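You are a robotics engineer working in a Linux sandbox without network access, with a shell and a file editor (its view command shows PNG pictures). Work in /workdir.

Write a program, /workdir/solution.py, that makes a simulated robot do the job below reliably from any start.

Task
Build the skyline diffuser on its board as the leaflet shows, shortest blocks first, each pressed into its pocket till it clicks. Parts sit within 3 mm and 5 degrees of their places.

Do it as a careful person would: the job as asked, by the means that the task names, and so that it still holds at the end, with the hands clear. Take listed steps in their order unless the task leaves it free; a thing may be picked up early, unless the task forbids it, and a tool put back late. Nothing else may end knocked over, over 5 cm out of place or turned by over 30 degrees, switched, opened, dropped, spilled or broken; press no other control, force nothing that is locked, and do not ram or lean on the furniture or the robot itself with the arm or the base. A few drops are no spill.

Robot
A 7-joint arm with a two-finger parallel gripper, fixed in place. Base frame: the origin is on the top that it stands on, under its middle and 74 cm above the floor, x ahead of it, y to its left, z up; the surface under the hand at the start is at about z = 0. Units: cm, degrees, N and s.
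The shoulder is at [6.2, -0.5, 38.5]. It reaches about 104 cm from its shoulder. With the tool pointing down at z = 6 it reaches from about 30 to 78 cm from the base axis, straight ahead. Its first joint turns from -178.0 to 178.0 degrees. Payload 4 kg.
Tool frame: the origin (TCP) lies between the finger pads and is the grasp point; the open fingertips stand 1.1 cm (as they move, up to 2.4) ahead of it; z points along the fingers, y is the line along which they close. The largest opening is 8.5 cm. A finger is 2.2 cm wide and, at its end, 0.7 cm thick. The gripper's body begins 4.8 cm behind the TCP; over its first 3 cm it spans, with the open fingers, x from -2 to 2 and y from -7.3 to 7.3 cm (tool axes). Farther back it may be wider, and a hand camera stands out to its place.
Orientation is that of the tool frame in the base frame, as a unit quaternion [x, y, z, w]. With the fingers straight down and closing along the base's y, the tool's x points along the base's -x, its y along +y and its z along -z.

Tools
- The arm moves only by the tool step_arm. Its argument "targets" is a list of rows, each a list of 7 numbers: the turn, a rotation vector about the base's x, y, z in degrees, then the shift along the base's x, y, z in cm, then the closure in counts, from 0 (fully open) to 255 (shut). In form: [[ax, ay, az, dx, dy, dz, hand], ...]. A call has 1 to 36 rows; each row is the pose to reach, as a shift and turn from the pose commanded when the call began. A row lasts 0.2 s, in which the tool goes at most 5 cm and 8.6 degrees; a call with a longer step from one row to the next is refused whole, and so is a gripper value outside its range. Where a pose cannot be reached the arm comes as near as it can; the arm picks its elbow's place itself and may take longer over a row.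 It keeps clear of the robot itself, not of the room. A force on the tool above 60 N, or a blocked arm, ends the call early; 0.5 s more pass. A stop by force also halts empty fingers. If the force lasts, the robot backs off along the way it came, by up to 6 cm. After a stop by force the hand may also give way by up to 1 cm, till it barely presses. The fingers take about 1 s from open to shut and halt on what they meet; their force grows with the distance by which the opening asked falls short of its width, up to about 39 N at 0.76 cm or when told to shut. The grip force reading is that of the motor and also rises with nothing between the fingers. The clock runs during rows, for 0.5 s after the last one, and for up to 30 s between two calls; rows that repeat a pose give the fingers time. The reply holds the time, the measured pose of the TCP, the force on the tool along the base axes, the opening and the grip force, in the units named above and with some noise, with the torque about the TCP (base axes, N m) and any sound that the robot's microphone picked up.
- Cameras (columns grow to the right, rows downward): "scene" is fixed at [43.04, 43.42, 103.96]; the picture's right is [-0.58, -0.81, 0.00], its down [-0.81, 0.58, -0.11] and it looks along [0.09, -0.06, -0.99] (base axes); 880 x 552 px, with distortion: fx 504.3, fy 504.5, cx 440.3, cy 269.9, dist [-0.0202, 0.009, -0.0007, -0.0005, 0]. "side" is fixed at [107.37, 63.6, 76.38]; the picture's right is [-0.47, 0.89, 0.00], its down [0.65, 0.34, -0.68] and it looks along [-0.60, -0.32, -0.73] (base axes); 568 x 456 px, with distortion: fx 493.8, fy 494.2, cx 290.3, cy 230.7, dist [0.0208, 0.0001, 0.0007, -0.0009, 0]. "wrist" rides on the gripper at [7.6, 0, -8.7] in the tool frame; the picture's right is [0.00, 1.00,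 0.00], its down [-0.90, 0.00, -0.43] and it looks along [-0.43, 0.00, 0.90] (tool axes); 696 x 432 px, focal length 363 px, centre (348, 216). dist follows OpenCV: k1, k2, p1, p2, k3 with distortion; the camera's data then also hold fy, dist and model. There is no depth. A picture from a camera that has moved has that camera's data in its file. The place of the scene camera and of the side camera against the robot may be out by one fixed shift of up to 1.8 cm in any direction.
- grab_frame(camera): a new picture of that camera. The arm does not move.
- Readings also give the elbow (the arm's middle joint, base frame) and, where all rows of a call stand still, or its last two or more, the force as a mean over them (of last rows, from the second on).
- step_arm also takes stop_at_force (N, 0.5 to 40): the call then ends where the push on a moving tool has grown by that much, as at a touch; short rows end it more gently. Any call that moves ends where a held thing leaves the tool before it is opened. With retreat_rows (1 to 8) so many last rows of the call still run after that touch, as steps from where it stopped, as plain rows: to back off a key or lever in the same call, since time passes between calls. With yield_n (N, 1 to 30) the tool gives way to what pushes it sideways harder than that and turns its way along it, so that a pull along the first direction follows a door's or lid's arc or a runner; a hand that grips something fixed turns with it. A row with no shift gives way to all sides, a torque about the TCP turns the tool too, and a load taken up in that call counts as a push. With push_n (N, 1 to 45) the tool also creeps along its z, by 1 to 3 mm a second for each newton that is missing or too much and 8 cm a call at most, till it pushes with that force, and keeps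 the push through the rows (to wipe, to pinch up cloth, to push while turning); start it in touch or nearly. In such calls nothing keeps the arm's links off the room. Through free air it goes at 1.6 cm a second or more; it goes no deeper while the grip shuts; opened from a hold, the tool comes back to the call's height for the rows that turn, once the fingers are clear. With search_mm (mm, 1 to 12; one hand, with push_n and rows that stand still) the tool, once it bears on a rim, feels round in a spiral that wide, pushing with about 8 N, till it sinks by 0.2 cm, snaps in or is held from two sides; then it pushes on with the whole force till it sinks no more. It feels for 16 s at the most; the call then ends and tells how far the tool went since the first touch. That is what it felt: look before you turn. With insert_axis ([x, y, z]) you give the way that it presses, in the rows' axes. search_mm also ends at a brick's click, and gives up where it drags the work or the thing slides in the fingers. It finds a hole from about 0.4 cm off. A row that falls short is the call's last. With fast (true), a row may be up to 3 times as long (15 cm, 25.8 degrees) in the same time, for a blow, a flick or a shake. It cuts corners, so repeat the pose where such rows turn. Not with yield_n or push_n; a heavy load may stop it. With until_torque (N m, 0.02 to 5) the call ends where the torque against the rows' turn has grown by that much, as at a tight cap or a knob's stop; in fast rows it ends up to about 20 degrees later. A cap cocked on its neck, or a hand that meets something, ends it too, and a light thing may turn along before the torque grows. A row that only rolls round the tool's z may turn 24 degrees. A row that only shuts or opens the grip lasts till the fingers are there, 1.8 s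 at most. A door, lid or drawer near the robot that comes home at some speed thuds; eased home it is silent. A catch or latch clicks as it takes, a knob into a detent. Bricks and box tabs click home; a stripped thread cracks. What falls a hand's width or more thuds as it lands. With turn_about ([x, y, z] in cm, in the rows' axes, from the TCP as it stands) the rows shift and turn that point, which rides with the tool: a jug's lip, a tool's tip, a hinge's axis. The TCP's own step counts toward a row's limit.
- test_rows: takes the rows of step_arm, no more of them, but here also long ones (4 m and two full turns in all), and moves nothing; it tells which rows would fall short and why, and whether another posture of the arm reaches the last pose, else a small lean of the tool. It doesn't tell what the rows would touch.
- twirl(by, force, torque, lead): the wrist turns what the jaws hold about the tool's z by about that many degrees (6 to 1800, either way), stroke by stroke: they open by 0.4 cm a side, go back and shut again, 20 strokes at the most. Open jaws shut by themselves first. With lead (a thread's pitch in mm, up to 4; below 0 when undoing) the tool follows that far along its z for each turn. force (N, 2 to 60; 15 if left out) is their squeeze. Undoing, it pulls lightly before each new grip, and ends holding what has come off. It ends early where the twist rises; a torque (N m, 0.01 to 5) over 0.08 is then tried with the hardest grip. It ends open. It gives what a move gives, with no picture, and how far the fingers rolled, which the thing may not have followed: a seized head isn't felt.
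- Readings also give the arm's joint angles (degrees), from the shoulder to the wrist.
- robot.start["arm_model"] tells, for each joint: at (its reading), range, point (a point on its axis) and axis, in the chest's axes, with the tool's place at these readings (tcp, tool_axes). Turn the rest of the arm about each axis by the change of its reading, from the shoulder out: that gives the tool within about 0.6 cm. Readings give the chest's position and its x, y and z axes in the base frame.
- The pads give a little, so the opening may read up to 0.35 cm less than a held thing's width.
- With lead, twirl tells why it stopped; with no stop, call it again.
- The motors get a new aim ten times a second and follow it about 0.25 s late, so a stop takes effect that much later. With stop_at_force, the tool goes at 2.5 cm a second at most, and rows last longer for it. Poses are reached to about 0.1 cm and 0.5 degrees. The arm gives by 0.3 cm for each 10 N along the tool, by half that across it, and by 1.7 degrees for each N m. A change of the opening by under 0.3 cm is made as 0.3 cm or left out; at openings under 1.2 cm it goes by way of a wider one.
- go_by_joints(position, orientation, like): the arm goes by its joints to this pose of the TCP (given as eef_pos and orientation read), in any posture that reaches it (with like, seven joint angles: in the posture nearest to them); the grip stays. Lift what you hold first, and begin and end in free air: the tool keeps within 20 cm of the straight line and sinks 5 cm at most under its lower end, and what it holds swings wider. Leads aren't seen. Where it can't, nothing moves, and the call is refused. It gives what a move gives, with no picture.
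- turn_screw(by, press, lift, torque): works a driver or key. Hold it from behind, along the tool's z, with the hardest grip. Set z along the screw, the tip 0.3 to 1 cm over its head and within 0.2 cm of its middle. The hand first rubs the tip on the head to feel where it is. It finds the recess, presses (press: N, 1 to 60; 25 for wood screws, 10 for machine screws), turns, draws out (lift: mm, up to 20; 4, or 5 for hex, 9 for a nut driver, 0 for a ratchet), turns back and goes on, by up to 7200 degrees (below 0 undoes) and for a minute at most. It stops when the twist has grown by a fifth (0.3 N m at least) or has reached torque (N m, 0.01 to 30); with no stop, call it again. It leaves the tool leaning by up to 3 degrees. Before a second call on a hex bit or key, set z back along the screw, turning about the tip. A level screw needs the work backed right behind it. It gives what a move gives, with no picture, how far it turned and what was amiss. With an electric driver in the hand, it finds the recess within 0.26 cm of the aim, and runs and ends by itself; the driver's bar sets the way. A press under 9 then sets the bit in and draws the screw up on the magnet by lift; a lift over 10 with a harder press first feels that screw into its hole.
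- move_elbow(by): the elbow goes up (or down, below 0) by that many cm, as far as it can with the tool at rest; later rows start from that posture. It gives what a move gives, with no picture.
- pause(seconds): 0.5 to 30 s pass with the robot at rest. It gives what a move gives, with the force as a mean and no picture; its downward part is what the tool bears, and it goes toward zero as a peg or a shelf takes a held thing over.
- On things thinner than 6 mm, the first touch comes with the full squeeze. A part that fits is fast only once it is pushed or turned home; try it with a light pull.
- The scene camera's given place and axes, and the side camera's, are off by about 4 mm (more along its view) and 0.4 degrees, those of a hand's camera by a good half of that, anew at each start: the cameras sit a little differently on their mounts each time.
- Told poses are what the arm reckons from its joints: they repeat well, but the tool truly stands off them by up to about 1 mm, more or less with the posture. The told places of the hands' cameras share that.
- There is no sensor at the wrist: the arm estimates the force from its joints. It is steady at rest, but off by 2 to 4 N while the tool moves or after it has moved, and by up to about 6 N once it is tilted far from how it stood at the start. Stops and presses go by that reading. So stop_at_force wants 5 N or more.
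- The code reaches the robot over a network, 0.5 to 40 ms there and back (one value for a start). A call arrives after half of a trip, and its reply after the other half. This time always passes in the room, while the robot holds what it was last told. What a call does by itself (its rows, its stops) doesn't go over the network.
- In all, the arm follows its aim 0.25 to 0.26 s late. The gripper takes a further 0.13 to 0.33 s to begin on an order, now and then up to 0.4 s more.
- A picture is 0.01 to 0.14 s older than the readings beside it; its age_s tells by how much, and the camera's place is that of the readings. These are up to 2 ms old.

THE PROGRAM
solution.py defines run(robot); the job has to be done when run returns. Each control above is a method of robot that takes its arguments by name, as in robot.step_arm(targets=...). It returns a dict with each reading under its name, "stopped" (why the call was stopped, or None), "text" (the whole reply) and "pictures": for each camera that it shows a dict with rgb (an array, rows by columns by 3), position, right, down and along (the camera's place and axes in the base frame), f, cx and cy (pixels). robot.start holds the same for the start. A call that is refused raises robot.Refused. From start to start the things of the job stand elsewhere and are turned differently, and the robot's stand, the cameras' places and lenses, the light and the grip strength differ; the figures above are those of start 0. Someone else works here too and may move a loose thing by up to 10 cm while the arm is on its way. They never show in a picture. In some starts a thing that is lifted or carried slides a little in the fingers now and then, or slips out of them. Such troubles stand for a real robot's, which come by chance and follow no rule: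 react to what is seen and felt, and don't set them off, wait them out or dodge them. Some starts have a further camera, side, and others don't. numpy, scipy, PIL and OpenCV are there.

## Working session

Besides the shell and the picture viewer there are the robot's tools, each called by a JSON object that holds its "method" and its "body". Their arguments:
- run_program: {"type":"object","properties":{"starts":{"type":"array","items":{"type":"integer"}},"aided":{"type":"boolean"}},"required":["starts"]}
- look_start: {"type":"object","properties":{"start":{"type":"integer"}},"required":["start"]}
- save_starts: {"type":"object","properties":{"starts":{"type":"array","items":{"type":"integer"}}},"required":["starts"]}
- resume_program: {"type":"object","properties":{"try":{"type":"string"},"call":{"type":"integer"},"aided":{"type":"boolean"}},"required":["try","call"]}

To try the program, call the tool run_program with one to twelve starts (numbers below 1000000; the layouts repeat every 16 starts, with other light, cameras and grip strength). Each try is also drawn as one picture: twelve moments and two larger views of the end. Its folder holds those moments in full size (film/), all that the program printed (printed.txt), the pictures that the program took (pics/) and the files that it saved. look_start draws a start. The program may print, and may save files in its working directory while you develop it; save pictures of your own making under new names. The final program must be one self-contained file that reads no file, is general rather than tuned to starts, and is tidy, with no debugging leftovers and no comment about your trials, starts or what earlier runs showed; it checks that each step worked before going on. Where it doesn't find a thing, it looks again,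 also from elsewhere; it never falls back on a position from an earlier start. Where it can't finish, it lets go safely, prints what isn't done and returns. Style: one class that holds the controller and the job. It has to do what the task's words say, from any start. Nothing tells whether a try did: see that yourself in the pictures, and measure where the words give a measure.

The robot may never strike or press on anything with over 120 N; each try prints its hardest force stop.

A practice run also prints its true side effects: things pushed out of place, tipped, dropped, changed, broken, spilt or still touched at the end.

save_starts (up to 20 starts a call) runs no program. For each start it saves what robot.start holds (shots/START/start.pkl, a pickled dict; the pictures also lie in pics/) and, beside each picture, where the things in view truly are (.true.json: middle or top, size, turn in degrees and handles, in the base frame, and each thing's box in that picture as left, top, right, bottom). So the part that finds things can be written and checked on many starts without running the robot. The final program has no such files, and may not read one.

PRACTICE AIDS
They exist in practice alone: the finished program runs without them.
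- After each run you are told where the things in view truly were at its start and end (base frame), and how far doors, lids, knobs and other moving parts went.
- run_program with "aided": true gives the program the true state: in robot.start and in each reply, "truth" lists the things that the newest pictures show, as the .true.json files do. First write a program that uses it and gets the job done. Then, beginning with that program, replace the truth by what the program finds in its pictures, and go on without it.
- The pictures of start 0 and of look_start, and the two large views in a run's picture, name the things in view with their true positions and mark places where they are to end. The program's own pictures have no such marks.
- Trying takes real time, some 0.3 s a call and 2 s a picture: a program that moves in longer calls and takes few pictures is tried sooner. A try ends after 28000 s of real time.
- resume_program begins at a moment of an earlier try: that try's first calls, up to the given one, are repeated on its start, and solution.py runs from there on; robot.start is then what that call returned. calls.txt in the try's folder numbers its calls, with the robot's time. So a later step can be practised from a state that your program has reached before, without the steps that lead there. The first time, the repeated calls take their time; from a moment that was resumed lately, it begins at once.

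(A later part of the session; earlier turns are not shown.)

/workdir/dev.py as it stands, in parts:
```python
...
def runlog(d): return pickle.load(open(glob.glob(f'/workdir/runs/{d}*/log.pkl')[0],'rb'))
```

```bash
cd /workdir && cat mk.sh tail.txt dev.py; ls; ls runs
```

```text
#!/bin/bash
cd /workdir; cat src/*.py > main.py
if [ "$1" = final ]; then cp main.py solution.py; else cat main.py tail.txt > solution.py; fi
python -c "import solution" && wc -l solution.py


# ================================================================ development tail (not part of the final program)
import pickle, time, traceback
np.set_printoptions(suppress=True, precision=2, linewidth=200)
class _Rec:
    def __init__(s, robot):
        s.r = robot; s.start = robot.start; s.Refused = robot.Refused; s.log = []; s.truth = robot.start.get('truth')
    def __getattr__(s, name):
        f = getattr(s.r, name)
        def call(**kw):
            try: r = f(**kw)
            except s.Refused as e:
                s.log.append((name, kw, str(e))); print('REFUSED', name, e); raise
            d = dict(r)
            if name == 'grab_frame':
                s.truth = r.get('truth'); d['pictures'] = {c: {k: v for k, v in p.items() if k != 'rgb'} for c, p in r['pictures'].items()}
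            s.log.append((name, kw, d))
            st = r.get('stopped') or ''
            if 'as much as was asked' in st: st = 'touch'
            if name != 'grab_frame' and (st or r.get('heard') or norm(r['contact_force']) > 9 or 'search_mm' in kw): print(f"    [{len(s.log)}] {'SEARCH ' * ('search_mm' in kw)}{st} {r.get('heard') or ''} F={r['contact_force']} {r.get('the tool went since the first touch') or ''} z={r['eef_pos'][2]}")
            return r
        return call
def _err(b, k):
    if not b.robot.truth: return ''
    c = carry(k.pose, [(0, 0, HEIGHT[k.colour] / 2)])[0]
    T = [t for t in b.robot.truth if k.colour in t['name']]
    if not T: return 'none'
    t = min(T, key=lambda t: norm(c - t['centre']))
    return f"err {c - t['centre']} tilt {np.degrees(np.arccos(min(1, k.pose[2, 2]))):.1f}/{t['tilt']}"
def _wrap(name, after):
    f = getattr(DiffuserBuilder, name)
    def g(s, *a, **kw):
        t = time.process_time(); r = f(s, *a, **kw); after(s, r, time.process_time() - t, *a, **kw); return r
    setattr(DiffuserBuilder, name, g)
_last = {}
def _tilt(T): return round(np.degrees(np.arccos(np.clip(-T[2, 2], -1, 1))))
_wrap('fit_block', lambda s, r, t, *a, **k: _last.update(block=r))
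_wrap('fit_board', lambda s, r, t, *a, **k: _last.update(board=r))
_wrap('find_board', lambda s, r, t: print('BOARD', s.board.pose[:2, 3], np.r_[difference(np.eye(4), s.mount)], round(_last['board'].support, 2), len(r), 't', s.reading['t']))
_wrap('read_leaflet', lambda s, r, t, v: print('MAP', ''.join(s.colours.get((i, j), '-')[0] for i in range(4) for j in range(4)), s.sheet.pose[:2, 3], len(v)))
_wrap('take_stock', lambda s, r, t, v: print('STOCK', len(s.blocks), 'views', len(v), f'cpu {t:.0f}', [(k.colour[0], k.pose[:3, 3].round(1).tolist(), round(k.pose[2, 2], 1)) for k in s.in_state('loose') if k.pose[2, 2] < .9 or k.slack is ANY_WAY], 't', s.reading['t']))
_wrap('choose_pick', lambda s, r, t, b: print('PICK', r and (r[0].colour, r[0].pose[:2, 3], 'tilt', _tilt(r[0].pose @ r[1]), 'lean', _tilt(r[1])), f'cpu {t:.1f} [{len(s.robot.log)}] t', s.reading['t']))
_wrap('choose_place', lambda s, r, t: print('  PLACE', r[1] or (r[0][:3, 3], r[0][2, 2]), f'cpu {t:.1f}'))
_wrap('check_loose', lambda s, r, t, k, v: print(f"  loose {_last['block'].support:.2f}/{_last['block'].seen}", _err(s, k)))
_ch = DiffuserBuilder.check_held
def _check_held(s, view):
    g = s.grip; _ch(s, view); d = np.r_[difference(shift(0, 0, -1) @ inv(g) @ g @ shift(0, 0, 1), shift(0, 0, -1) @ inv(s.grip) @ g @ shift(0, 0, 1))]
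    print(f"  held {_last['block'].support:.2f}/{_last['block'].seen} moved {d[[0,1,2,4]]}", _err(s, s.held))
DiffuserBuilder.check_held = _check_held
_cb = DiffuserBuilder.check_board
def _check_board(s, view):
    p = s.board.pose
    try: _cb(s, view)
    finally: print(f"  board {_last['board'].support:.2f}/{_last['board'].seen} moved {np.r_[difference(p, s.board.pose)][[0, 1, 5]]}")
DiffuserBuilder.check_board = _check_board
_lg = DiffuserBuilder.let_go
def _let_go(s, state):
    k = s.held
    if k.cell: print('  ->', state, 'off seat', (inv(s.seat(k.cell)) @ k.pose)[:3, 3])
    _lg(s, state)
DiffuserBuilder.let_go = _let_go
_wrap('press_home', lambda s, r, t, k: print('PRESSED HOME', k.cell, k.state))
def run(robot):
    rec = _Rec(robot); b = DiffuserBuilder(rec)
    try: b.build()
    except Exception: traceback.print_exc(file=__import__('sys').stdout)
    pass
    print('END t', b.reading['t'], 'calls', len(rec.log), 'seated', len(b.in_state('seated')))
    pickle.dump((dict(robot.start), rec.log), open('log.pkl', 'wb'))
import pickle, json, glob, sys, time, types, importlib.util, numpy as np, cv2
np.set_printoptions(suppress=True,precision=2,linewidth=170)
def load():
    src=''.join(open(f).read() for f in sorted(glob.glob('/workdir/src/*.py')))
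    open('/workdir/main.py','w').write(src)
    import main; return main
def truth0(s): return json.load(open(f'/workdir/shots/{s%16}/pics/000_scene.true.json'))['things']
def start(s): return pickle.load(open(f'/workdir/shots/{s}/start.pkl','rb'))
def builder(M,st): return M.DiffuserBuilder(types.SimpleNamespace(start=st,Refused=KeyError))
def logviews(b,path):
    V=[]
    for d in pickle.load(open(path,'rb')):
        if d['cam']=='wrist': b.reading=d['move']; V.append(b.make_view(d['pic'],True))
    return V
def yaw(T): return np.degrees(np.arctan2(T[1,0],T[0,0]))
def compare(M,b,T):
    out=[]
    for k in b.blocks:
        c=M.carry(k.pose,[(0,0,M.HEIGHT[k.colour]/2)])[0]
        t=min([t for t in T if k.colour in t['name']],key=lambda t:np.linalg.norm(c-t['centre']))
        e=np.linalg.norm(c-t['centre']); tilt=np.degrees(np.arccos(np.clip(k.pose[2,2],-1,1)))
        dy=(yaw(k.pose)-t['yaw']+45)%90-45 if tilt<45 else (np.degrees(np.arctan2(k.pose[1,2],k.pose[0,2]))-t['yaw']+45)%90-45
        out.append((k.colour,e,dy,tilt-t['tilt']))
    return out
def draw(M,b,view,fits=(),k=1,gamma=0.8):
    im=cv2.resize((255*(np.clip(view.image,0,255)[:,:,::-1]/255)**gamma).astype(np.uint8),None,fx=k,fy=k,interpolation=cv2.INTER_CUBIC)
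    for f in fits:
        for m in getattr(f,'matches',[]):
            if m.view is view:
                px=b.project(view,M.carry(np.linalg.inv(b.eye(view))@f.pose,m.points))
                for p,t,w in zip(px,m.target,m.weight):
                    cv2.circle(im,tuple(int(v) for v in (p+.5)*k),1,(0,255,0) if w>.5 else (255,0,255),-1)
                    if w>.5 and np.linalg.norm(p-t)>1.3: cv2.line(im,tuple(int(v) for v in (p+.5)*k),tuple(int(v) for v in (t+.5)*k),(0,0,255))
    return im
def tile(ims,n,path='/workdir/v/a.png'):
    ims=list(ims)
    while len(ims)%n: ims.append(np.zeros_like(ims[0]))
    cv2.imwrite(path,np.vstack([np.hstack(ims[i:i+n]) for i in range(0,len(ims),n)]))
def prepared(M,s):
    b=builder(M,start(s)); V=logviews(b,f'/workdir/runs/006_start{s}/log.pkl')
    b.board=M.Record(pose=b.spot_board(V[:3]).pose)
    b.set_board(b.fit_board(V[:3],calibrate=True).pose)
    b.set_board(b.fit_board(V,reaches=(0.8,0.5,0.3,0.2,0.15),calibrate=True).pose); b.measure_wood(V)
    return b,V
def rectify(M,b,v,P,xs,ys,res=0.1):
    X=np.arange(*xs,res); Y=np.arange(ys[1],ys[0],-res)
    g=M.grid(Y,X,[0])[:,[1,0,2]]
    px=b.project(v,M.carry(np.linalg.inv(b.eye(v))@P,g)).reshape(len(Y),len(X),2)
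    return np.ascontiguousarray(np.clip(M.sample(np.array(v.image),px)[:,:,::-1]*1.2,0,255).astype(np.uint8))
def true_poses(M,t):
    col=t['name'].split()[0]; h=M.HEIGHT[col]; c=t['centre']
    if t['tilt']<45: return col,[M.shift(c[0],c[1],c[2]-h/2 if c[2]-h/2>0.2 else 0)@M.turn('z',t['yaw'])]
    return col,[M.shift(c[0],c[1],1.9)@M.turn('z',t['yaw']+k*90)@M.turn('y',90)@M.shift(0,0,-h/2) for k in range(4)]
def tl(T): return round(np.degrees(np.arccos(np.clip(-T[2,2],-1,1))))
def plan_through(M,b):
    out=''
    for _ in range(30):
        col=b.colour_in_turn()
        if not col: break
        t=time.time(); B=[k for k in b.in_state('loose') if k.colour==col]
        ch=b.choose_pick(B) or b.choose_pick([o for k in B for o in b.blocks_in_way(k)])
        if not ch: return out+f' STUCK {col} {[(k.pose[:2,3].round(),k.pose[:3,2].round(1)) for k in B]}'
        k,g=ch; out+=f' {k.colour[0]}{tl(k.pose@g)}'; b.held,b.grip,k.state=k,g,'held'
        pose,cell=b.choose_place(); b.held=None
        if cell: k.state='seated'; k.cell=cell; k.pose=b.seat(cell); out+=f'>{tl(g)}'
        else: k.state='loose'; k.pose=pose; k.moves+=1; out+=f'>T{"u" if pose[2,2]>.5 else "l"}{tl(pose@g)}'
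        if time.time()-t>2: out+=f'({time.time()-t:.0f}s)'
    return out
def runlog(d): return pickle.load(open(glob.glob(f'/workdir/runs/{d}*/log.pkl')[0],'rb'))
b.py
base.txt
dev.py
dump.py
m2.py
main.py
mk.sh
mont.py
pics
runs
shots
solution.py
src
start0
t.py
t1.py
t10.py
t11.py
t2.py
t3.py
t4.py
t5.py
t6.py
t7.py
t8.py
t9.py
tail.txt
v
002_start0
003_start0
004_start0
005_start0
006_start0
006_start1
006_start12
006_start13
006_start14
006_start2
006_start4
006_start7
007_start0
008_start13
009_start0
009_start13
```

```bash
cd /workdir && sed -n 232,255p src/3_see.py; cat t10.py t11.py; cat runs/009_start0/printed.txt | cut -c1-220
```

```text
                stale = (scores > 3) & (norm(middles - block.pose[:3, 3], axis=1) < 25)
                scores[stale] = self.evidence(views, votes, patches, poses[stale])[0]
            else:
                for pick in picks:
                    odds[(kinds == kinds[pick]) & (norm(middles - middles[pick], axis=1) < 3)] = 0

    def confirm(self, colour, trials, views, slack):
        """Of trial poses, the block whose edges show best and that has room, if any. Either end may be the foot."""
        best, found = 0, None
        body, obstacles = grown(self.block_boxes(colour, np.eye(4))[:1], -0.5), self.obstacles()
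        for trial in trials:
            if trial.share < 0.45 or trial.total < 0.5 * max(other.total for other in trials):
                continue
            flipped = trial.pose @ shift(0, 0, HEIGHT[colour] + FOOT) @ turn("x", 180)
            for pose in (trial.pose,) if slack is ON_TABLE and abs(flipped[2, 2]) > 0.5 else (trial.pose, flipped):
                block = Record(colour=colour, pose=pose, state="loose", cell=None, slack=slack, moves=0)
                fit = self.fit_block(block, views, slack)
                block.pose = fit.pose
                score = fit.contrast * (1.1 if fit.pose[2, 2] > 0.9 else 1)
                if fit.support > 0.6 and fit.seen > 25 and score > best and clearance(fit.pose[None], body, obstacles) > 0:
                    best, found = score, block
        return found

    def missing(self, colour):
from dev import *
M=load()
for s in (0,2,12,13,14):
    b,V=prepared(M,s); b.sheet=b.spot_sheet(V)
    b.colours={(i,j):{'R':'red','Y':'yellow','K':'black','T':'teal'}[c] for i,r in enumerate('RYKT TK-R KYRY YRTK'.split()) for j,c in enumerate(r) if c!='-'}
    for c in reversed(M.HEIGHT): b.find_blocks(c,V)
    b.table_points+=[k.pose[:2,3] for k in b.blocks]
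    out=plan_through(M,b); print(s,out)
from dev import *
from scipy.spatial.transform import Rotation as R
st,L=runlog('009_start0')
last=st
for i,(n,kw,r) in enumerate(L):
    if isinstance(r,str) or (r.get('stopped') and 'blocked' in r['stopped']): print(i+1,'from',last['joint angles'],last['eef_pos'],'\n    to',np.round(kw['like']),np.round(kw['position'],1), r if isinstance(r,str) else (r['joint angles'],r['elbow'],r['eef_pos']))
    if n!='grab_frame' and not isinstance(r,str):
        if n=='step_arm' and len(kw['targets'])==10 and np.linalg.norm(r['contact_force'])>9 and i%3==0:
            print('   press',np.round(kw['targets'][-1][3:],2),'moved',np.subtract(r['eef_pos'],last['eef_pos']),(R.from_quat(r['orientation'])*R.from_quat(last['orientation']).inv()).as_rotvec(degrees=True),'F',last['contact_force'],r['contact_force'],r.get('mean force'),r['ft_torque'])
        last=r
print(st['arm_model']['range'])
BOARD [55.27 21.53] [ 0.02  0.22 -0.48  0.34 -0.18 -0.18] 1.0 6 t 44.0
MAP rybttb-rbyryyrtb [45.36  2.24] 7
STOCK 15 views 7 cpu 7 [('t', [25.3, 29.6, 1.9], np.float64(-0.0)), ('t', [71.4, 35.3, 1.9], np.float64(-0.0))] t 54.5
PICK ('yellow', array([71.27, 13.36]), 'tilt', 0, 'lean', 0) cpu 0.1 [23] t 54.5
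  loose 0.98/71 err [ 0.09 -0.17 -0.06] tilt 0.0/0
  loose 0.98/144 err [ 0.08 -0.14 -0.07] tilt 0.0/0
  PLACE (2, 3) cpu 0.0
  held 0.95/67 moved [-0.03  0.12  0.03  0.  ] err [-0.05 -0.1  -0.09] tilt 0.2/0
  board 1.00/328 moved [-0.01  0.02 -0.  ]
  held 0.95/67 moved [ 0.    0.05 -0.01  0.  ] err [-0.11 -0.22 -0.05] tilt 0.2/0
  board 0.99/276 moved [-0.01 -0.05  0.01]
    [45] touch  F=[-1.3, -0.3, 1.8]  z=7.77
    [46]   F=[-7.1, -2.6, 18.5]  z=7.71
    [48]  snap F=[-2.4, -2.2, 6.1]  z=6.9
  -> set off seat [ 0.17  0.02 -0.09]
PICK ('yellow', array([43.37, 40.78]), 'tilt', 0, 'lean', 0) cpu 0.1 [51] t 105.5
  loose 0.99/71 err [ 0.07 -0.19 -0.07] tilt 0.0/0
  loose 0.98/144 err [ 0.03 -0.18 -0.07] tilt 0.0/0
  PLACE (0, 1) cpu 0.0
  held 0.95/66 moved [-0.14  0.12  0.02 -0.  ] err [ 0.13 -0.24 -0.11] tilt 0.1/0
  board 0.99/275 moved [0.02 0.07 0.02]
  held 0.98/66 moved [ 0.01  0.06 -0.04 -0.  ] err [ 0.13 -0.18 -0.05] tilt 0.2/0
  board 0.99/215 moved [ 0.02 -0.02  0.04]
    [75]  snap F=[-6.3, -2.6, 22.2]  z=6.93
  -> set off seat [-0.06  0.08  0.  ]
PICK ('yellow', array([50.42, 42.06]), 'tilt', 0, 'lean', 0) cpu 0.0 [78] t 145.4
  loose 0.99/71 err [ 0.   -0.07 -0.09] tilt 0.0/0
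  loose 0.98/144 err [-0.01 -0.1  -0.07] tilt 0.0/0
  PLACE (2, 1) cpu 0.0
  held 0.96/67 moved [-0.06  0.17 -0.04  0.  ] err [-0.07 -0.12 -0.02] tilt 0.2/0
  board 0.98/392 moved [-0.03 -0.02 -0.11]
  held 0.98/66 moved [-0.02  0.   -0.01 -0.  ] err [-0.06 -0.17 -0.04] tilt 0.5/1
  board 0.98/314 moved [-0.04 -0.02  0.01]
    [101] touch  F=[0.0, -0.7, -1.1]  z=7.73
    [102]   F=[-5.8, -3.6, 13.5]  z=7.72
    [104]   F=[-7.2, -4.2, 17.3]  z=7.7
    [106]   F=[-9.2, -5.5, 19.6]  z=7.69
  -> set off seat [0.06 0.   0.81]
  board 0.98/511 moved [0.03 0.01 0.03]
    [117] touch  F=[0.4, 1.9, 1.5]  z=9.32
    [118]  snap F=[-7.1, -2.3, 22.4]  z=9.17
PRESSED HOME (2, 1) seated
PICK ('yellow', array([80.84, 38.1 ]), 'tilt', 38, 'lean', 38) cpu 0.0 [120] t 208.5
  loose 1.00/40 err [ 0.05 -0.06 -0.05] tilt 0.0/0
  loose 1.00/80 err [ 0.01 -0.05 -0.08] tilt 0.0/0
  PLACE (3, 0) cpu 0.0
  held 0.90/32 moved [-0.13 -0.05  0.1   0.  ] err [ 0.06  0.06 -0.12] tilt 0.1/0
  board 0.95/388 moved [0.02 0.1  0.01]
  held 0.94/32 moved [-0.   -0.02 -0.04  0.  ] err [ 0.04  0.02 -0.12] tilt 0.1/0
  board 0.97/430 moved [-0.02  0.04  0.01]
    [145]   F=[-5.6, -0.5, 13.4]  z=7.29
    [147]   F=[-6.3, -0.6, 15.1]  z=7.29
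    [149]   F=[-7.3, -1.0, 16.6]  z=7.29
  -> set off seat [-0.05 -0.03  0.02]
  board 0.95/529 moved [ 0.02 -0.15 -0.09]
    [160] touch  F=[-1.4, 0.2, 1.9]  z=9.32
    [161]  snap F=[-9.1, -3.7, 20.5]  z=9.19
PRESSED HOME (3, 0) seated
PICK ('teal', array([41.36, 10.72]), 'tilt', 0, 'lean', 0) cpu 0.4 [163] t 282.2
  loose 0.99/87 err [ 0.   -0.08  0.  ] tilt 0.0/0
  loose 0.98/176 err [-0.02 -0.08 -0.03] tilt 0.0/0
  PLACE (0, 3) cpu 0.0
  held 0.99/82 moved [-0.09  0.16  0.04  0.  ] err [ 0.   -0.14 -0.06] tilt 0.6/0
  board 0.93/382 moved [0.05 0.04 0.1 ]
  held 0.98/82 moved [-0.03  0.02  0.04  0.  ] err [-0.09 -0.21 -0.07] tilt 0.3/0
  board 0.93/281 moved [-0.06 -0.   -0.06]
    [186] touch  F=[0.0, 1.5, 0.1]  z=10.31
    [187]   F=[-5.7, -1.3, 17.3]  z=10.3
    [189]   F=[-6.0, 0.4, 18.0]  z=10.25
    [191]   F=[-3.6, 0.2, 11.2]  z=9.6
  -> set off seat [0.07 0.07 0.06]
  board 0.92/361 moved [ 0.02 -0.02 -0.08]
    [202] touch  F=[-0.1, 1.8, 1.3]  z=11.84
    [203]  snap F=[-7.2, -1.3, 25.3]  z=11.69
PRESSED HOME (0, 3) seated
PICK ('teal', array([25.25, 29.6 ]), 'tilt', 0, 'lean', 90) cpu 0.4 [205] t 341.9
  loose 0.72/119 err [ 0.05 -0.11  0.01] tilt 90.0/90
  loose 0.75/231 err [ 0.06 -0.12  0.01] tilt 90.0/90
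  PLACE (array([56.75, 35.67,  1.9 ]), np.float64(6.123233995736766e-17)) cpu 0.3
  held 0.85/106 moved [ 0.2   0.07  0.07 -0.01] err [-0.02 -0.12 -0.05] tilt 90.3/90
    [224] touch  F=[0.0, -0.8, -0.1]  z=3.26
PICK ('teal', array([56.75, 35.67]), 'tilt', 60, 'lean', 30) cpu 0.0 [226] t 380.9
  loose 0.94/83 err [ 0.06 -0.13  0.  ] tilt 90.0/90
  loose 0.94/174 err [ 0.05 -0.11 -0.  ] tilt 90.0/90
  PLACE (3, 2) cpu 0.0
REFUSED go_by_joints it found no way there; nothing moved
Looking again: it found no way there; nothing moved.
STOCK 15 views 9 cpu 46 [('t', [71.4, 35.3, 1.9], np.float64(0.0))] t 488.7
  PLACE (1, 0) cpu 0.0
  held 0.79/83 moved [-0.42  0.13  0.07  4.55] err [ 0.19 -0.27  0.16] tilt 4.2/0
  board 0.94/296 moved [-0.02  0.08  0.06]
  PLACE (array([29.49, 26.9 ,  1.9 ]), np.float64(6.123233995736766e-17)) cpu 0.3
REFUSED go_by_joints it found no way there; nothing moved
Looking again: it found no way there; nothing moved.
STOCK 15 views 9 cpu 42 [('t', [71.4, 35.3, 1.9], np.float64(0.0))] t 585.2
  PLACE (array([56.73, 35.7 ,  1.9 ]), np.float64(6.123233995736766e-17)) cpu 0.2
REFUSED go_by_joints it found no way there; nothing moved
Looking again: it found no way there; nothing moved.
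STOCK 15 views 9 cpu 41 [('t', [71.4, 35.3, 1.9], np.float64(0.0))] t 671.6
  PLACE (array([26.83, 19.4 ,  1.9 ]), np.float64(6.123233995736766e-17)) cpu 0.3
REFUSED go_by_joints it found no way there; nothing moved
Looking again: it found no way there; nothing moved.
STOCK 15 views 3 cpu 3 [('t', [71.4, 35.3, 1.9], np.float64(-0.0))] t 697.7
  PLACE (array([28.13, 20.7 ,  1.9 ]), np.float64(6.123233995736766e-17)) cpu 0.3
  held 0.99/84 moved [ 0.29 -0.03  0.06 -4.13] err [-0.01 -0.14 -0.11] tilt 85.8/85
  PLACE (3, 2) cpu 0.0
REFUSED go_by_joints it found no way there; nothing moved
Looking again: it found no way there; nothing moved.
REFUSED go_by_joints it found no way there; nothing moved
A view is out of reach: it found no way there; nothing moved
REFUSED go_by_joints it found no way there; nothing moved
A view is out of reach: it found no way there; nothing moved
REFUSED go_by_joints it found no way there; nothing moved
A view is out of reach: it found no way there; nothing moved
STOCK 15 views 8 cpu 37 [('t', [71.4, 35.3, 1.9], np.float64(0.0))] t 789.6
  PLACE (1, 0) cpu 0.0
  held 0.78/85 moved [-0.05 -0.14 -0.16  2.95] err [0.03 0.01 0.06] tilt 2.7/1
  board 0.93/399 moved [-0.04 -0.07 -0.23]
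  held 0.98/85 moved [ 0.08  0.01  0.03 -3.73] err [-0.04  0.02  0.  ] tilt 3.3/3
  board 0.93/365 moved [-0.04  0.06  0.38]
    [391]   F=[-5.3, -3.8, 18.8]  z=8.78
    [393]  snap F=[-7.4, -5.1, 20.7]  z=8.68
  -> set off seat [-0.02 -0.17  0.01]
PICK None cpu 0.0 [396] t 821.9
PICK ('black', array([77.07, 28.93]), 'tilt', 15, 'lean', 15) cpu 0.3 [396] t 821.9
  loose 1.00/106 err [-0.06 -0.1  -0.03] tilt 0.0/0
  loose 0.99/212 err [-0.04 -0.1  -0.08] tilt 0.0/0
  PLACE (array([63.22,  2.26,  0.  ]), np.float64(1.0)) cpu 0.3
  held 0.94/99 moved [-0.02  0.13  0.13  0.  ] err [-0.03 -0.17 -0.07] tilt 0.2/1
    [416] touch  F=[0.7, 0.3, 1.0]  z=10.49
PICK ('teal', array([71.41, 35.26]), 'tilt', 22, 'lean', 68) cpu 0.4 [418] t 855.4
  loose 1.00/93 err [ 0.04 -0.12 -0.02] tilt 90.0/90
  loose 0.98/186 err [ 0.05 -0.08 -0.03] tilt 90.0/90
  PLACE (array([53.06,  3.22,  0.  ]), np.float64(1.0)) cpu 0.3
    [435] the arm was blocked (forearm on something outside); the commanded pose is now the measured one  F=[-0.3, 1.4, -0.6]  z=17.65
Looking again: the arm was stopped on its way: the arm was blocked (forearm on something outside); the commanded pose is now the measured one.
STOCK 15 views 9 cpu 41 [] t 969.2
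  PLACE (array([26.44, 28.65,  0.  ]), np.float64(1.0)) cpu 0.2
REFUSED go_by_joints it found no way there; nothing moved
Looking again: it found no way there; nothing moved.
STOCK 15 views 9 cpu 41 [] t 1056.2
  PLACE (array([26.42, 28.62,  0.  ]), np.float64(1.0)) cpu 0.2
  held 0.98/79 moved [-0.17  0.15  0.07 -0.  ] err [ 0.01 -0.13 -0.07] tilt 0.2/0
    [502] touch  F=[0.7, 1.7, -0.9]  z=4.15
PICK ('teal', array([26.42, 28.62]), 'tilt', 8, 'lean', 8) cpu 0.0 [504] t 1087.7
  loose 0.99/78 err [ 0.18 -0.12 -0.01] tilt 0.0/0
  loose 0.98/165 err [ 0.21 -0.1  -0.03] tilt 0.0/0
  PLACE (3, 2) cpu 0.0
  held 0.95/80 moved [ 0.15  0.15 -0.01  0.  ] err [-0.07 -0.09 -0.07] tilt 0.2/0
  board 0.96/508 moved [-0.04 -0.01 -0.07]
  held 0.96/80 moved [-0.04  0.02 -0.03  0.  ] err [-0.07 -0.15 -0.05] tilt 0.3/0
  board 0.94/406 moved [-0.03 -0.03 -0.13]
    [528] touch  F=[0.0, 1.3, 1.8]  z=9.31
    [529]   F=[-7.5, -1.9, 17.7]  z=9.31
    [531]   F=[-9.5, -2.2, 21.5]  z=9.31
    [533]   F=[-9.3, -3.1, 23.1]  z=9.3
  -> set off seat [0.02 0.01 0.71]
  board 0.93/552 moved [0.05 0.02 0.12]
    [543] touch  F=[-0.6, 0.1, 2.1]  z=11.83
    [544]  snap F=[-6.1, -3.1, 24.0]  z=11.67
PRESSED HOME (3, 2) seated
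PICK ('red', array([60.84, 42.12]), 'tilt', 0, 'lean', 0) cpu 0.1 [546] t 1164.1
  loose 0.99/101 err [ 0.13 -0.13 -0.06] tilt 0.0/0
  loose 0.99/202 err [ 0.1  -0.15 -0.11] tilt 0.0/0
  PLACE (1, 3) cpu 0.0
  held 0.96/95 moved [-0.07  0.12  0.07  1.13] err [-0.04 -0.2  -0.16] tilt 1.3/1
  board 0.90/421 moved [ 0.02  0.02 -0.02]
  held 0.94/95 moved [-0.02  0.01  0.01 -0.  ] err [-0.09 -0.18 -0.1 ] tilt 0.2/2
  board 0.89/378 moved [-0.03 -0.01  0.01]
    [566] touch  F=[0.2, -1.1, 1.9]  z=12.11
    [567]  snap F=[-6.0, -0.4, 15.3]  z=11.92
  -> set off seat [ 0.16  0.04 -0.15]
PICK ('red', array([74.05,  1.92]), 'tilt', 0, 'lean', 0) cpu 0.1 [570] t 1198.4
  loose 0.99/101 err [ 0.05 -0.05 -0.09] tilt 0.0/0
  loose 0.98/202 err [ 0.03 -0.05 -0.12] tilt 0.0/0
  PLACE (0, 0) cpu 0.0
  held 1.00/94 moved [-0.23  0.12 -0.04  0.  ] err [ 0.18 -0.28 -0.09] tilt 0.0/0
  board 0.94/394 moved [ 0.02 -0.01 -0.  ]
  held 0.96/95 moved [ 0.02 -0.01  0.01  0.  ] err [ 0.16 -0.24 -0.03] tilt 0.2/0
  board 0.95/364 moved [ 0.01  0.01 -0.  ]
    [592] touch  F=[0.9, -0.9, 3.1]  z=11.02
    [593]   F=[-3.6, -2.8, 17.4]  z=10.99
    [595]   F=[-5.6, -2.7, 19.6]  z=10.99
    [597]  snap F=[-7.9, -3.6, 22.3]  z=10.9
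  -> set off seat [-0.04  0.1  -0.07]
PICK ('red', array([39.55, 31.69]), 'tilt', 0, 'lean', 0) cpu 0.0 [600] t 1244.8
  loose 0.99/101 err [ 0.1  -0.18 -0.04] tilt 0.0/0
  loose 0.99/202 err [ 0.11 -0.18 -0.09] tilt 0.0/0
  PLACE (2, 2) cpu 0.0
  held 0.96/95 moved [0.05 0.11 0.02 0.  ] err [ 0.01 -0.15 -0.13] tilt 0.2/1
  board 0.91/496 moved [ 0.03  0.02 -0.08]
  held 0.96/95 moved [-0.01  0.01 -0.02  0.  ] err [-0.05 -0.18 -0.06] tilt 0.2/1
  board 0.91/493 moved [-0.01 -0.01  0.06]
    [622] touch  F=[0.5, -0.9, 1.0]  z=12.77
    [623]   F=[-4.0, -3.0, 16.0]  z=12.77
    [625]   F=[-4.9, -3.6, 19.8]  z=12.76
    [627]   F=[-5.7, -2.9, 21.1]  z=12.75
  -> set off seat [ 0.07 -0.04  0.74]
  board 0.93/591 moved [ 0.01 -0.02  0.06]
    [637] touch  F=[-1.1, -0.6, 2.4]  z=14.31
    [638]  snap F=[-7.1, -3.0, 23.6]  z=14.2
PRESSED HOME (2, 2) seated
PICK ('red', array([78.11, 21.2 ]), 'tilt', 15, 'lean', 15) cpu 0.0 [640] t 1303.1
  loose 0.97/92 err [-0.   -0.16 -0.09] tilt 0.0/0
  loose 0.97/184 err [-0.01 -0.15 -0.12] tilt 0.0/0
  PLACE (3, 1) cpu 0.0
  held 0.97/85 moved [-0.    0.18 -0.01  0.  ] err [-0.01 -0.19 -0.1 ] tilt 0.2/0
  board 0.90/381 moved [-0.05  0.   -0.04]
  held 0.94/85 moved [-0.01 -0.01  0.03  0.  ] err [-0.05 -0.15 -0.08] tilt 0.5/0
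  board 0.91/378 moved [ 0.01  0.02 -0.06]
    [662] touch  F=[2.0, -1.4, -0.7]  z=11.98
    [663]   F=[-4.6, -3.3, 13.0]  z=12.0
    [665]   F=[-6.6, -4.5, 14.9]  z=12.01
    [667]   F=[-7.7, -4.4, 17.8]  z=11.99
  -> set off seat [-0.11  0.03  0.75]
  board 0.94/615 moved [ 0.03 -0.    0.12]
    [678]  snap F=[-8.9, -4.5, 27.0]  z=14.19
PRESSED HOME (3, 1) seated
PICK ('black', array([63.26,  2.32]), 'tilt', 0, 'lean', 0) cpu 0.2 [680] t 1362.5
  loose 0.99/115 err [-0.01 -0.17 -0.06] tilt 0.0/0
  loose 0.99/230 err [-0.05 -0.17 -0.09] tilt 0.0/0
  PLACE (0, 2) cpu 0.0
  held 0.96/108 moved [-0.27  0.13 -0.03  0.  ] err [ 0.23 -0.22 -0.07] tilt 0.2/0
  board 0.85/382 moved [0.05 0.01 0.05]
  held 0.98/109 moved [ 0.   -0.02  0.02  0.  ] err [ 0.18 -0.3  -0.12] tilt 0.5/1
  board 0.83/411 moved [-0.01 -0.02  0.05]
    [700] touch  F=[-0.3, 1.1, 1.1]  z=13.51
    [701]  snap F=[-4.3, -0.6, 16.2]  z=13.4
  -> set off seat [-0.04  0.17 -0.08]
PICK ('black', array([32.72, 39.54]), 'tilt', 0, 'lean', 0) cpu 0.1 [704] t 1397.6
  loose 0.99/115 err [ 0.13 -0.16 -0.04] tilt 0.0/0
  loose 0.99/230 err [ 0.14 -0.18 -0.09] tilt 0.1/0
  PLACE (3, 3) cpu 0.0
  held 0.95/109 moved [0.08 0.11 0.1  0.98] err [-0.06 -0.14 -0.17] tilt 1.0/1
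  board 0.92/499 moved [-0.01  0.01 -0.07]
  held 0.97/109 moved [-0.03  0.03  0.01  0.  ] err [-0.07 -0.16 -0.18] tilt 0.6/1
  board 0.92/468 moved [-0.01 -0.01 -0.02]
    [726] touch  F=[-0.8, -0.2, -1.0]  z=14.27
    [729]  snap F=[-7.7, -2.2, 16.0]  z=13.47
  -> set off seat [ 0.18 -0.02 -0.17]
PICK ('black', array([37.74, 23.22]), 'tilt', 0, 'lean', 0) cpu 0.1 [732] t 1437.4
  loose 0.99/115 err [ 0.02 -0.19 -0.02] tilt 0.0/0
  loose 0.99/230 err [ 0.   -0.18 -0.08] tilt 0.0/0
  PLACE (1, 1) cpu 0.0
  held 0.95/109 moved [-0.23  0.11  0.01  0.01] err [ 0.19 -0.27 -0.1 ] tilt 0.0/0
  board 0.90/431 moved [ 0.03  0.02 -0.04]
  held 0.93/109 moved [ 0.    0.   -0.01  0.01] err [ 0.11 -0.26 -0.08] tilt 0.5/1
  board 0.88/437 moved [-0.02 -0.    0.06]
    [755]   F=[-2.3, -0.3, 17.8]  z=13.53
    [757]   F=[-4.5, -1.2, 21.6]  z=13.53
    [758]  snap F=[1.0, -1.6, 3.7]  z=13.39
  -> set off seat [-0.04  0.13 -0.11]
PICK ('black', array([33.53, 12.58]), 'tilt', 8, 'lean', 8) cpu 0.0 [760] t 1480.6
  loose 0.98/106 err [ 0.08 -0.02 -0.04] tilt 0.0/0
  loose 0.98/212 err [ 0.07  0.01 -0.08] tilt 0.0/0
  PLACE (2, 0) cpu 0.0
  held 0.98/107 moved [-0.    0.12 -0.01  0.  ] err [ 0.   -0.17 -0.12] tilt 0.5/0
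  board 0.89/347 moved [-0.01  0.02 -0.17]
  held 0.95/107 moved [-0.    0.02 -0.02  0.  ] err [-0.03 -0.11 -0.09] tilt 0.0/0
  board 0.89/349 moved [-0.01 -0.    0.01]
    [783]  snap F=[-9.0, -3.1, 15.4]  z=13.46
  -> set off seat [-0.01  0.01 -0.11]
END t 1532.3 calls 787 seated 15
```

```bash
cd /workdir && python t11.py | cut -c1-250; python - <<'E'
from dev import *
st,L=runlog('009_start0')
print(st['arm_model'])
last=st
for i,(n,kw,r) in enumerate(L):
    if n=='go_by_joints':
        ok=not isinstance(r,str)
        a=np.array(last['joint angles']);b=np.array(kw['like'])
        if not ok or abs(a[4])>40 or abs(b[4])>40 or a[5]*b[5]<0: print(i+1,'ok ' if ok else 'REF',a.round(),b.round(), np.round(r['joint angles']) if ok else '', round(r['t']-last['t'],1) if ok else '')
    if n!='grab_frame' and not isinstance(r,str): last=r
E
```

```text
   press [ -0.   -0.   -0.9 255. ] moved [-0.07  0.02 -0.06] [ 0.23 -0.1  -0.  ] F [-1.3, -0.3, 1.8] [-7.1, -2.6, 18.5] [-7.12, -2.52, 18.41] [0.18, 0.08, -0.01]
   press [  0.     0.    -1.14 255.  ] moved [-0.03  0.01  0.  ] [ 0.12 -0.11  0.  ] F [0.1, -0.5, -0.9] [-9.2, -5.5, 19.6] [-9.14, -5.55, 19.6] [0.34, 0.15, -0.08]
   press [ -0.    -0.    -1.35 255.  ] moved [ 0.02  0.01 -0.15] [-0.02  0.11  0.  ] F [0.4, 1.9, 1.5] [-7.1, -2.3, 22.4] [-7.01, -2.3, 22.39] [-0.25, 0.4, -0.13]
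   press [  0.02  -0.22  -0.73 255.  ] moved [ 0.01  0.   -0.02] [-0.13 -0.03  0.19] F [-0.1, -0.9, 2.4] [-5.6, -0.5, 13.4] [-5.64, -0.54, 13.62] [0.19, 0.24, 0.09]
   press [ -0.   -0.   -0.9 255. ] moved [ 0.   -0.03 -0.01] [ 0.23  0.01 -0.  ] F [0.0, 1.5, 0.1] [-5.7, -1.3, 17.3] [-5.64, -1.26, 17.23] [-0.04, 0.33, -0.02]
240 from [65.6, 61.9, -1.0, 80.4, -112.9, -70.6, 40.3] [51.97, 38.34, 18.01] 
    to [ 39.  52.  -0.  88. -78. -12. -12.] [67.  42.  17.7] it found no way there; nothing moved
276 from [63.4, 50.5, -0.4, 82.5, -54.5, 7.8, 39.9] [36.55, 69.95, 21.12] 
    to [ 79.  48.  -0.  97. -93. -31.  29.] [33.9 59.7 18.7] it found no way there; nothing moved
306 from [41.4, 61.4, 1.0, 51.4, -58.4, 2.9, 21.0] [76.21, 62.72, 33.66] 
    to [  65.   63.    0.   80. -116.  -66.   42.] [52.3 38.4 15.5] it found no way there; nothing moved
336 from [34.3, 57.6, 1.0, 42.5, -38.2, 33.9, 4.3] [74.28, 58.72, 37.54] 
    to [ 51.  55.   2.  63. -77.  -4.   9.] [65.4 67.6 35. ] it found no way there; nothing moved
352 from [93.9, 38.1, -3.7, 122.1, -134.0, -70.3, 15.6] [23.68, 23.39, 24.59] 
    to [ 69.  45.  -2.  91. -55.   8.  31.] [26.2 67.8 21.5] it found no way there; nothing moved
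355 from [64.2, 17.3, -4.0, 116.2, -67.5, -12.9, 11.2] [33.83, 52.35, 38.13] 
    to [ 38.   5.   0. 112.  -0.  53.   0.] [34.8 22.9 35.7] it found no way there; nothing moved
356 from [64.2, 17.3, -4.0, 116.2, -67.5, -12.9, 11.2] [33.83, 52.35, 38.13] 
    to [ 38.  12.   0. 103.  -0.  60.   0.] [37.3 24.9 35.5] it found no way there; nothing moved
357 from [64.2, 17.3, -4.0, 116.2, -67.5, -12.9, 11.2] [33.83, 52.35, 38.13] 
    to [38. 20.  0. 93.  0. 67.  0.] [39.7 26.8 35. ] it found no way there; nothing moved
   press [ -0.02   0.19  -0.79 255.  ] moved [ 0.1   0.02 -0.02] [-0.01  0.16  0.04] F [0.3, -0.3, 4.7] [-5.3, -3.8, 18.8] [-5.48, -3.84, 18.69] [0.29, 0.54, -0.15]
435 from [-8.4, 53.3, 0.6, 86.3, 33.2, -5.0, -58.9] [81.12, -10.13, 17.59] 
    to [-35.  51.   0. 117. 100. -69. -13.] [52.5  2.2 22.5] ([-27.4, 54.1, -2.5, 102.5, 74.3, -45.6, -36.6], [35.99, -16.2, 63.21], [70.18, -6.6, 17.65])
466 from [34.2, 61.0, -0.9, 37.7, -35.9, 29.7, 4.7] [76.98, 60.14, 38.03] 
    to [ 51.  61.   1.  53. -74. -12.  10.] [69.9 68.9 35.3] it found no way there; nothing moved
   press [  0.06   0.01  -0.89 255.  ] moved [0. 0. 0.] [0. 0. 0.] F [0.0, 1.3, 1.8] [-7.5, -1.9, 17.7] [-7.45, -1.94, 17.86] [-0.22, 0.15, 0.04]
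   press [  0.     0.    -1.35 255.  ] moved [ 0.05 -0.03 -0.16] [-0.18  0.18 -0.  ] F [-0.6, 0.1, 2.1] [-6.1, -3.1, 24.0] [-5.98, -3.22, 23.85] [-0.24, 0.26, -0.23]
   press [  0.    -0.    -1.02 255.  ] moved [ 0.05  0.02 -0.03] [-0.1   0.4   0.25] F [0.2, -0.9, 3.1] [-5.6, -2.7, 19.6] [-5.52, -2.67, 19.52] [0.11, 0.49, -0.06]
   press [ -0.     0.    -1.02 255.  ] moved [ 0.01  0.01 -0.01] [-0.11 -0.01 -0.11] F [0.6, -0.9, 1.3] [-4.9, -3.6, 19.8] [-4.99, -3.6, 19.73] [0.17, 0.37, -0.3]
   press [  0.14   0.01  -1.1  255.  ] moved [ 0.07  0.03 -0.03] [-0.11 -0.01 -0.01] F [0.0, -0.2, -0.7] [-7.7, -4.4, 17.8] [-7.8, -4.5, 18.0] [0.14, 0.55, 0.11]
   press [  0.    -0.    -1.02 255.  ] moved [ 0.06  0.03 -0.03] [-0.09  0.24 -0.09] F [0.1, 0.6, 4.8] [-4.5, -1.2, 21.6] [-4.55, -1.12, 21.54] [-0.32, 0.62, -0.11]
[[-175.0, 175.0], [-126.0, 126.0], [-175.0, 175.0], [2.0, 145.0], [-175.0, 175.0], [-117.0, 117.0], [-175.0, 175.0]]
{'at': [16.39, 34.97, 50.86, 88.31, -28.12, 70.26, -140.91], 'range': [[-175.0, 175.0], [-126.0, 126.0], [-175.0, 175.0], [2.0, 145.0], [-175.0, 175.0], [-117.0, 117.0], [-175.0, 175.0]], 'point': [[6.0, 0.0, -12.83], [6.15, -0.52, 0.0], [17.9, 2.27, 17.24], [29.74, 6.18, 34.2], [45.25, -5.69, 26.88], [53.0, -11.96, 23.31], [53.01, -11.96, 6.56]], 'axis': [[0.0, 0.0, 1.0], [-0.2821, 0.9594, 0.0], [-0.5499, -0.1617, -0.8195], [0.4317, 0.7849, -0.4445], [-0.7309, 0.5932, 0.3375], [0.6299, 0.7767, -0.0009], [0.0004, 0.0009, 1.0]], 'slides': [False, False, False, False, False, False, False], 'tcp': [53.0, -11.97, -7.64], 'tool_axes': [[-1.0, -0.0008, 0.0004], [-0.0008, 1.0, -0.0009], [-0.0004, -0.0009, -1.0]]}
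229 ok  [ 40.  53.   2.  70.  -2.  57. -68.] [ 53.  59.   1.  74. -57.  -6. -15.] [ 53.  59.   0.  74. -56.  -6. -16.] 3.9
230 ok  [ 53.  59.   0.  74. -56.  -6. -16.] [  66.   66.    0.   79. -113.  -69.   38.] [  66.   66.    0.   79. -113.  -69.   38.] 3.9
240 REF [  66.   62.   -1.   80. -113.  -71.   40.] [ 39.  52.  -0.  88. -78. -12. -12.]  
242 ok  [  65.   56.   -2.   81. -114.  -74.   46.] [ 52.  30.  -1.  97. -57. -10.  23.] [ 52.  30.  -0.  96. -59. -10.  25.] 5.4
243 ok  [ 52.  30.  -0.  96. -59. -10.  25.] [ 38.   5.   0. 112.  -0.  53.   0.] [ 39.   5.   1. 112.  -0.  53.   1.] 4.7
275 ok  [ 48.  53.   0.  68. -14.  47.  48.] [ 64.  51.  -0.  82. -53.   8.  39.] [ 63.  50.  -0.  82. -54.   8.  40.] 3.0
276 REF [ 63.  50.  -0.  82. -54.   8.  40.] [ 79.  48.  -0.  97. -93. -31.  29.]  
278 ok  [ 70.  45.  11.  80. -51.  18.  31.] [ 38.   5.   0. 112.  -0.  53.   0.] [ 39.   5.   1. 112.  -0.  53.   0.] 3.6
305 ok  [19. 60.  3. 23. -3. 72.  1.] [ 42.  62.   1.  51. -59.   3.  21.] [ 41.  61.   1.  51. -58.   3.  21.] 12.3
306 REF [ 41.  61.   1.  51. -58.   3.  21.] [  65.   63.    0.   80. -116.  -66.   42.]  
308 ok  [ 48.  58.  19.  48. -58.  13.   6.] [ 38.   5.   0. 112.  -0.  53.   0.] [ 40.   5.   2. 112.  -0.  53.   1.] 4.0
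336 REF [ 34.  58.   1.  42. -38.  34.   4.] [ 51.  55.   2.  63. -77.  -4.   9.]  
347 ok  [ 24.  15.  -3. 103.   2.  42.  -2.] [ 61.  31.  -1. 113. -65. -10.   4.] [ 60.  31.  -1. 113. -63. -10.   2.] 11.3
348 ok  [ 60.  31.  -1. 113. -63. -10.   2.] [  97.   47.    0.  123. -132.  -62.    9.] [  96.   47.   -2.  123. -131.  -63.    8.] 4.2
352 REF [  94.   38.   -4.  122. -134.  -70.   16.] [ 69.  45.  -2.  91. -55.   8.  31.]  
354 ok  [  93.   30.   -5.  120. -136.  -78.   23.] [ 66.  17.  -2. 116. -68. -12.  12.] [ 64.  17.  -4. 116. -68. -13.  11.] 4.7
355 REF [ 64.  17.  -4. 116. -68. -13.  11.] [ 38.   5.   0. 112.  -0.  53.   0.]  
356 REF [ 64.  17.  -4. 116. -68. -13.  11.] [ 38.  12.   0. 103.  -0.  60.   0.]  
357 REF [ 64.  17.  -4. 116. -68. -13.  11.] [38. 20.  0. 93.  0. 67.  0.]  
358 ok  [ 64.  17.  -4. 116. -68. -13.  11.] [ 43.  29.  -2.  87. -34.  23.   6.] [ 42.  30.  -3.  88. -33.  23.   5.] 4.3
434 ok  [  20.   56.    3.   56.  -25.   57. -114.] [ -8.  53.   2.  87.  37.  -6. -63.] [ -8.  53.   1.  86.  33.  -5. -59.] 5.7
435 ok  [ -8.  53.   1.  86.  33.  -5. -59.] [-35.  51.   0. 117. 100. -69. -13.] [-27.  54.  -2. 102.  74. -46. -37.] 3.1
437 ok  [-28.  47.  -3. 102.  82. -44. -47.] [  5.  26.  -1. 107.  41.   4. -23.] [  4.  26.  -3. 107.  42.   5. -24.] 4.7
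438 ok  [  4.  26.  -3. 107.  42.   5. -24.] [ 39.   5.   0. 112.  -0.  53.   0.] [ 35.   4.  -4. 112.   0.  53.   0.] 3.3
466 REF [ 34.  61.  -1.  38. -36.  30.   5.] [ 51.  61.   1.  53. -74. -12.  10.]  
496 ok  [ 41.  56.   1.  50. -29.  37.   2.] [ 63.  51.   1.  78. -56.   2.   3.] [ 63.  51.   2.  78. -49.   2.  -4.] 2.5
497 ok  [ 63.  51.   2.  78. -49.   2.  -4.] [ 86.  46.   1. 106. -83. -34.   4.] [ 86.  46.   1. 106. -83. -33.   3.] 2.9
498 ok  [ 86.  46.   1. 106. -83. -33.   3.] [ 108.   41.    0.  134. -110.  -69.    5.] [ 108.   41.    0.  135. -110.  -69.    4.] 2.6
507 ok  [ 108.   47.    0.  134. -108.  -67.   -1.] [ 79.  35.   0. 124. -58.  -9.  67.] [ 78.  35.  -0. 124. -56. -10.  67.] 4.3
508 ok  [ 78.  35.  -0. 124. -56. -10.  67.] [ 49.  23.   0. 114.  -8.  48. 136.] [ 46.  23.  -4. 114.  -6.  48. 134.] 4.0
```

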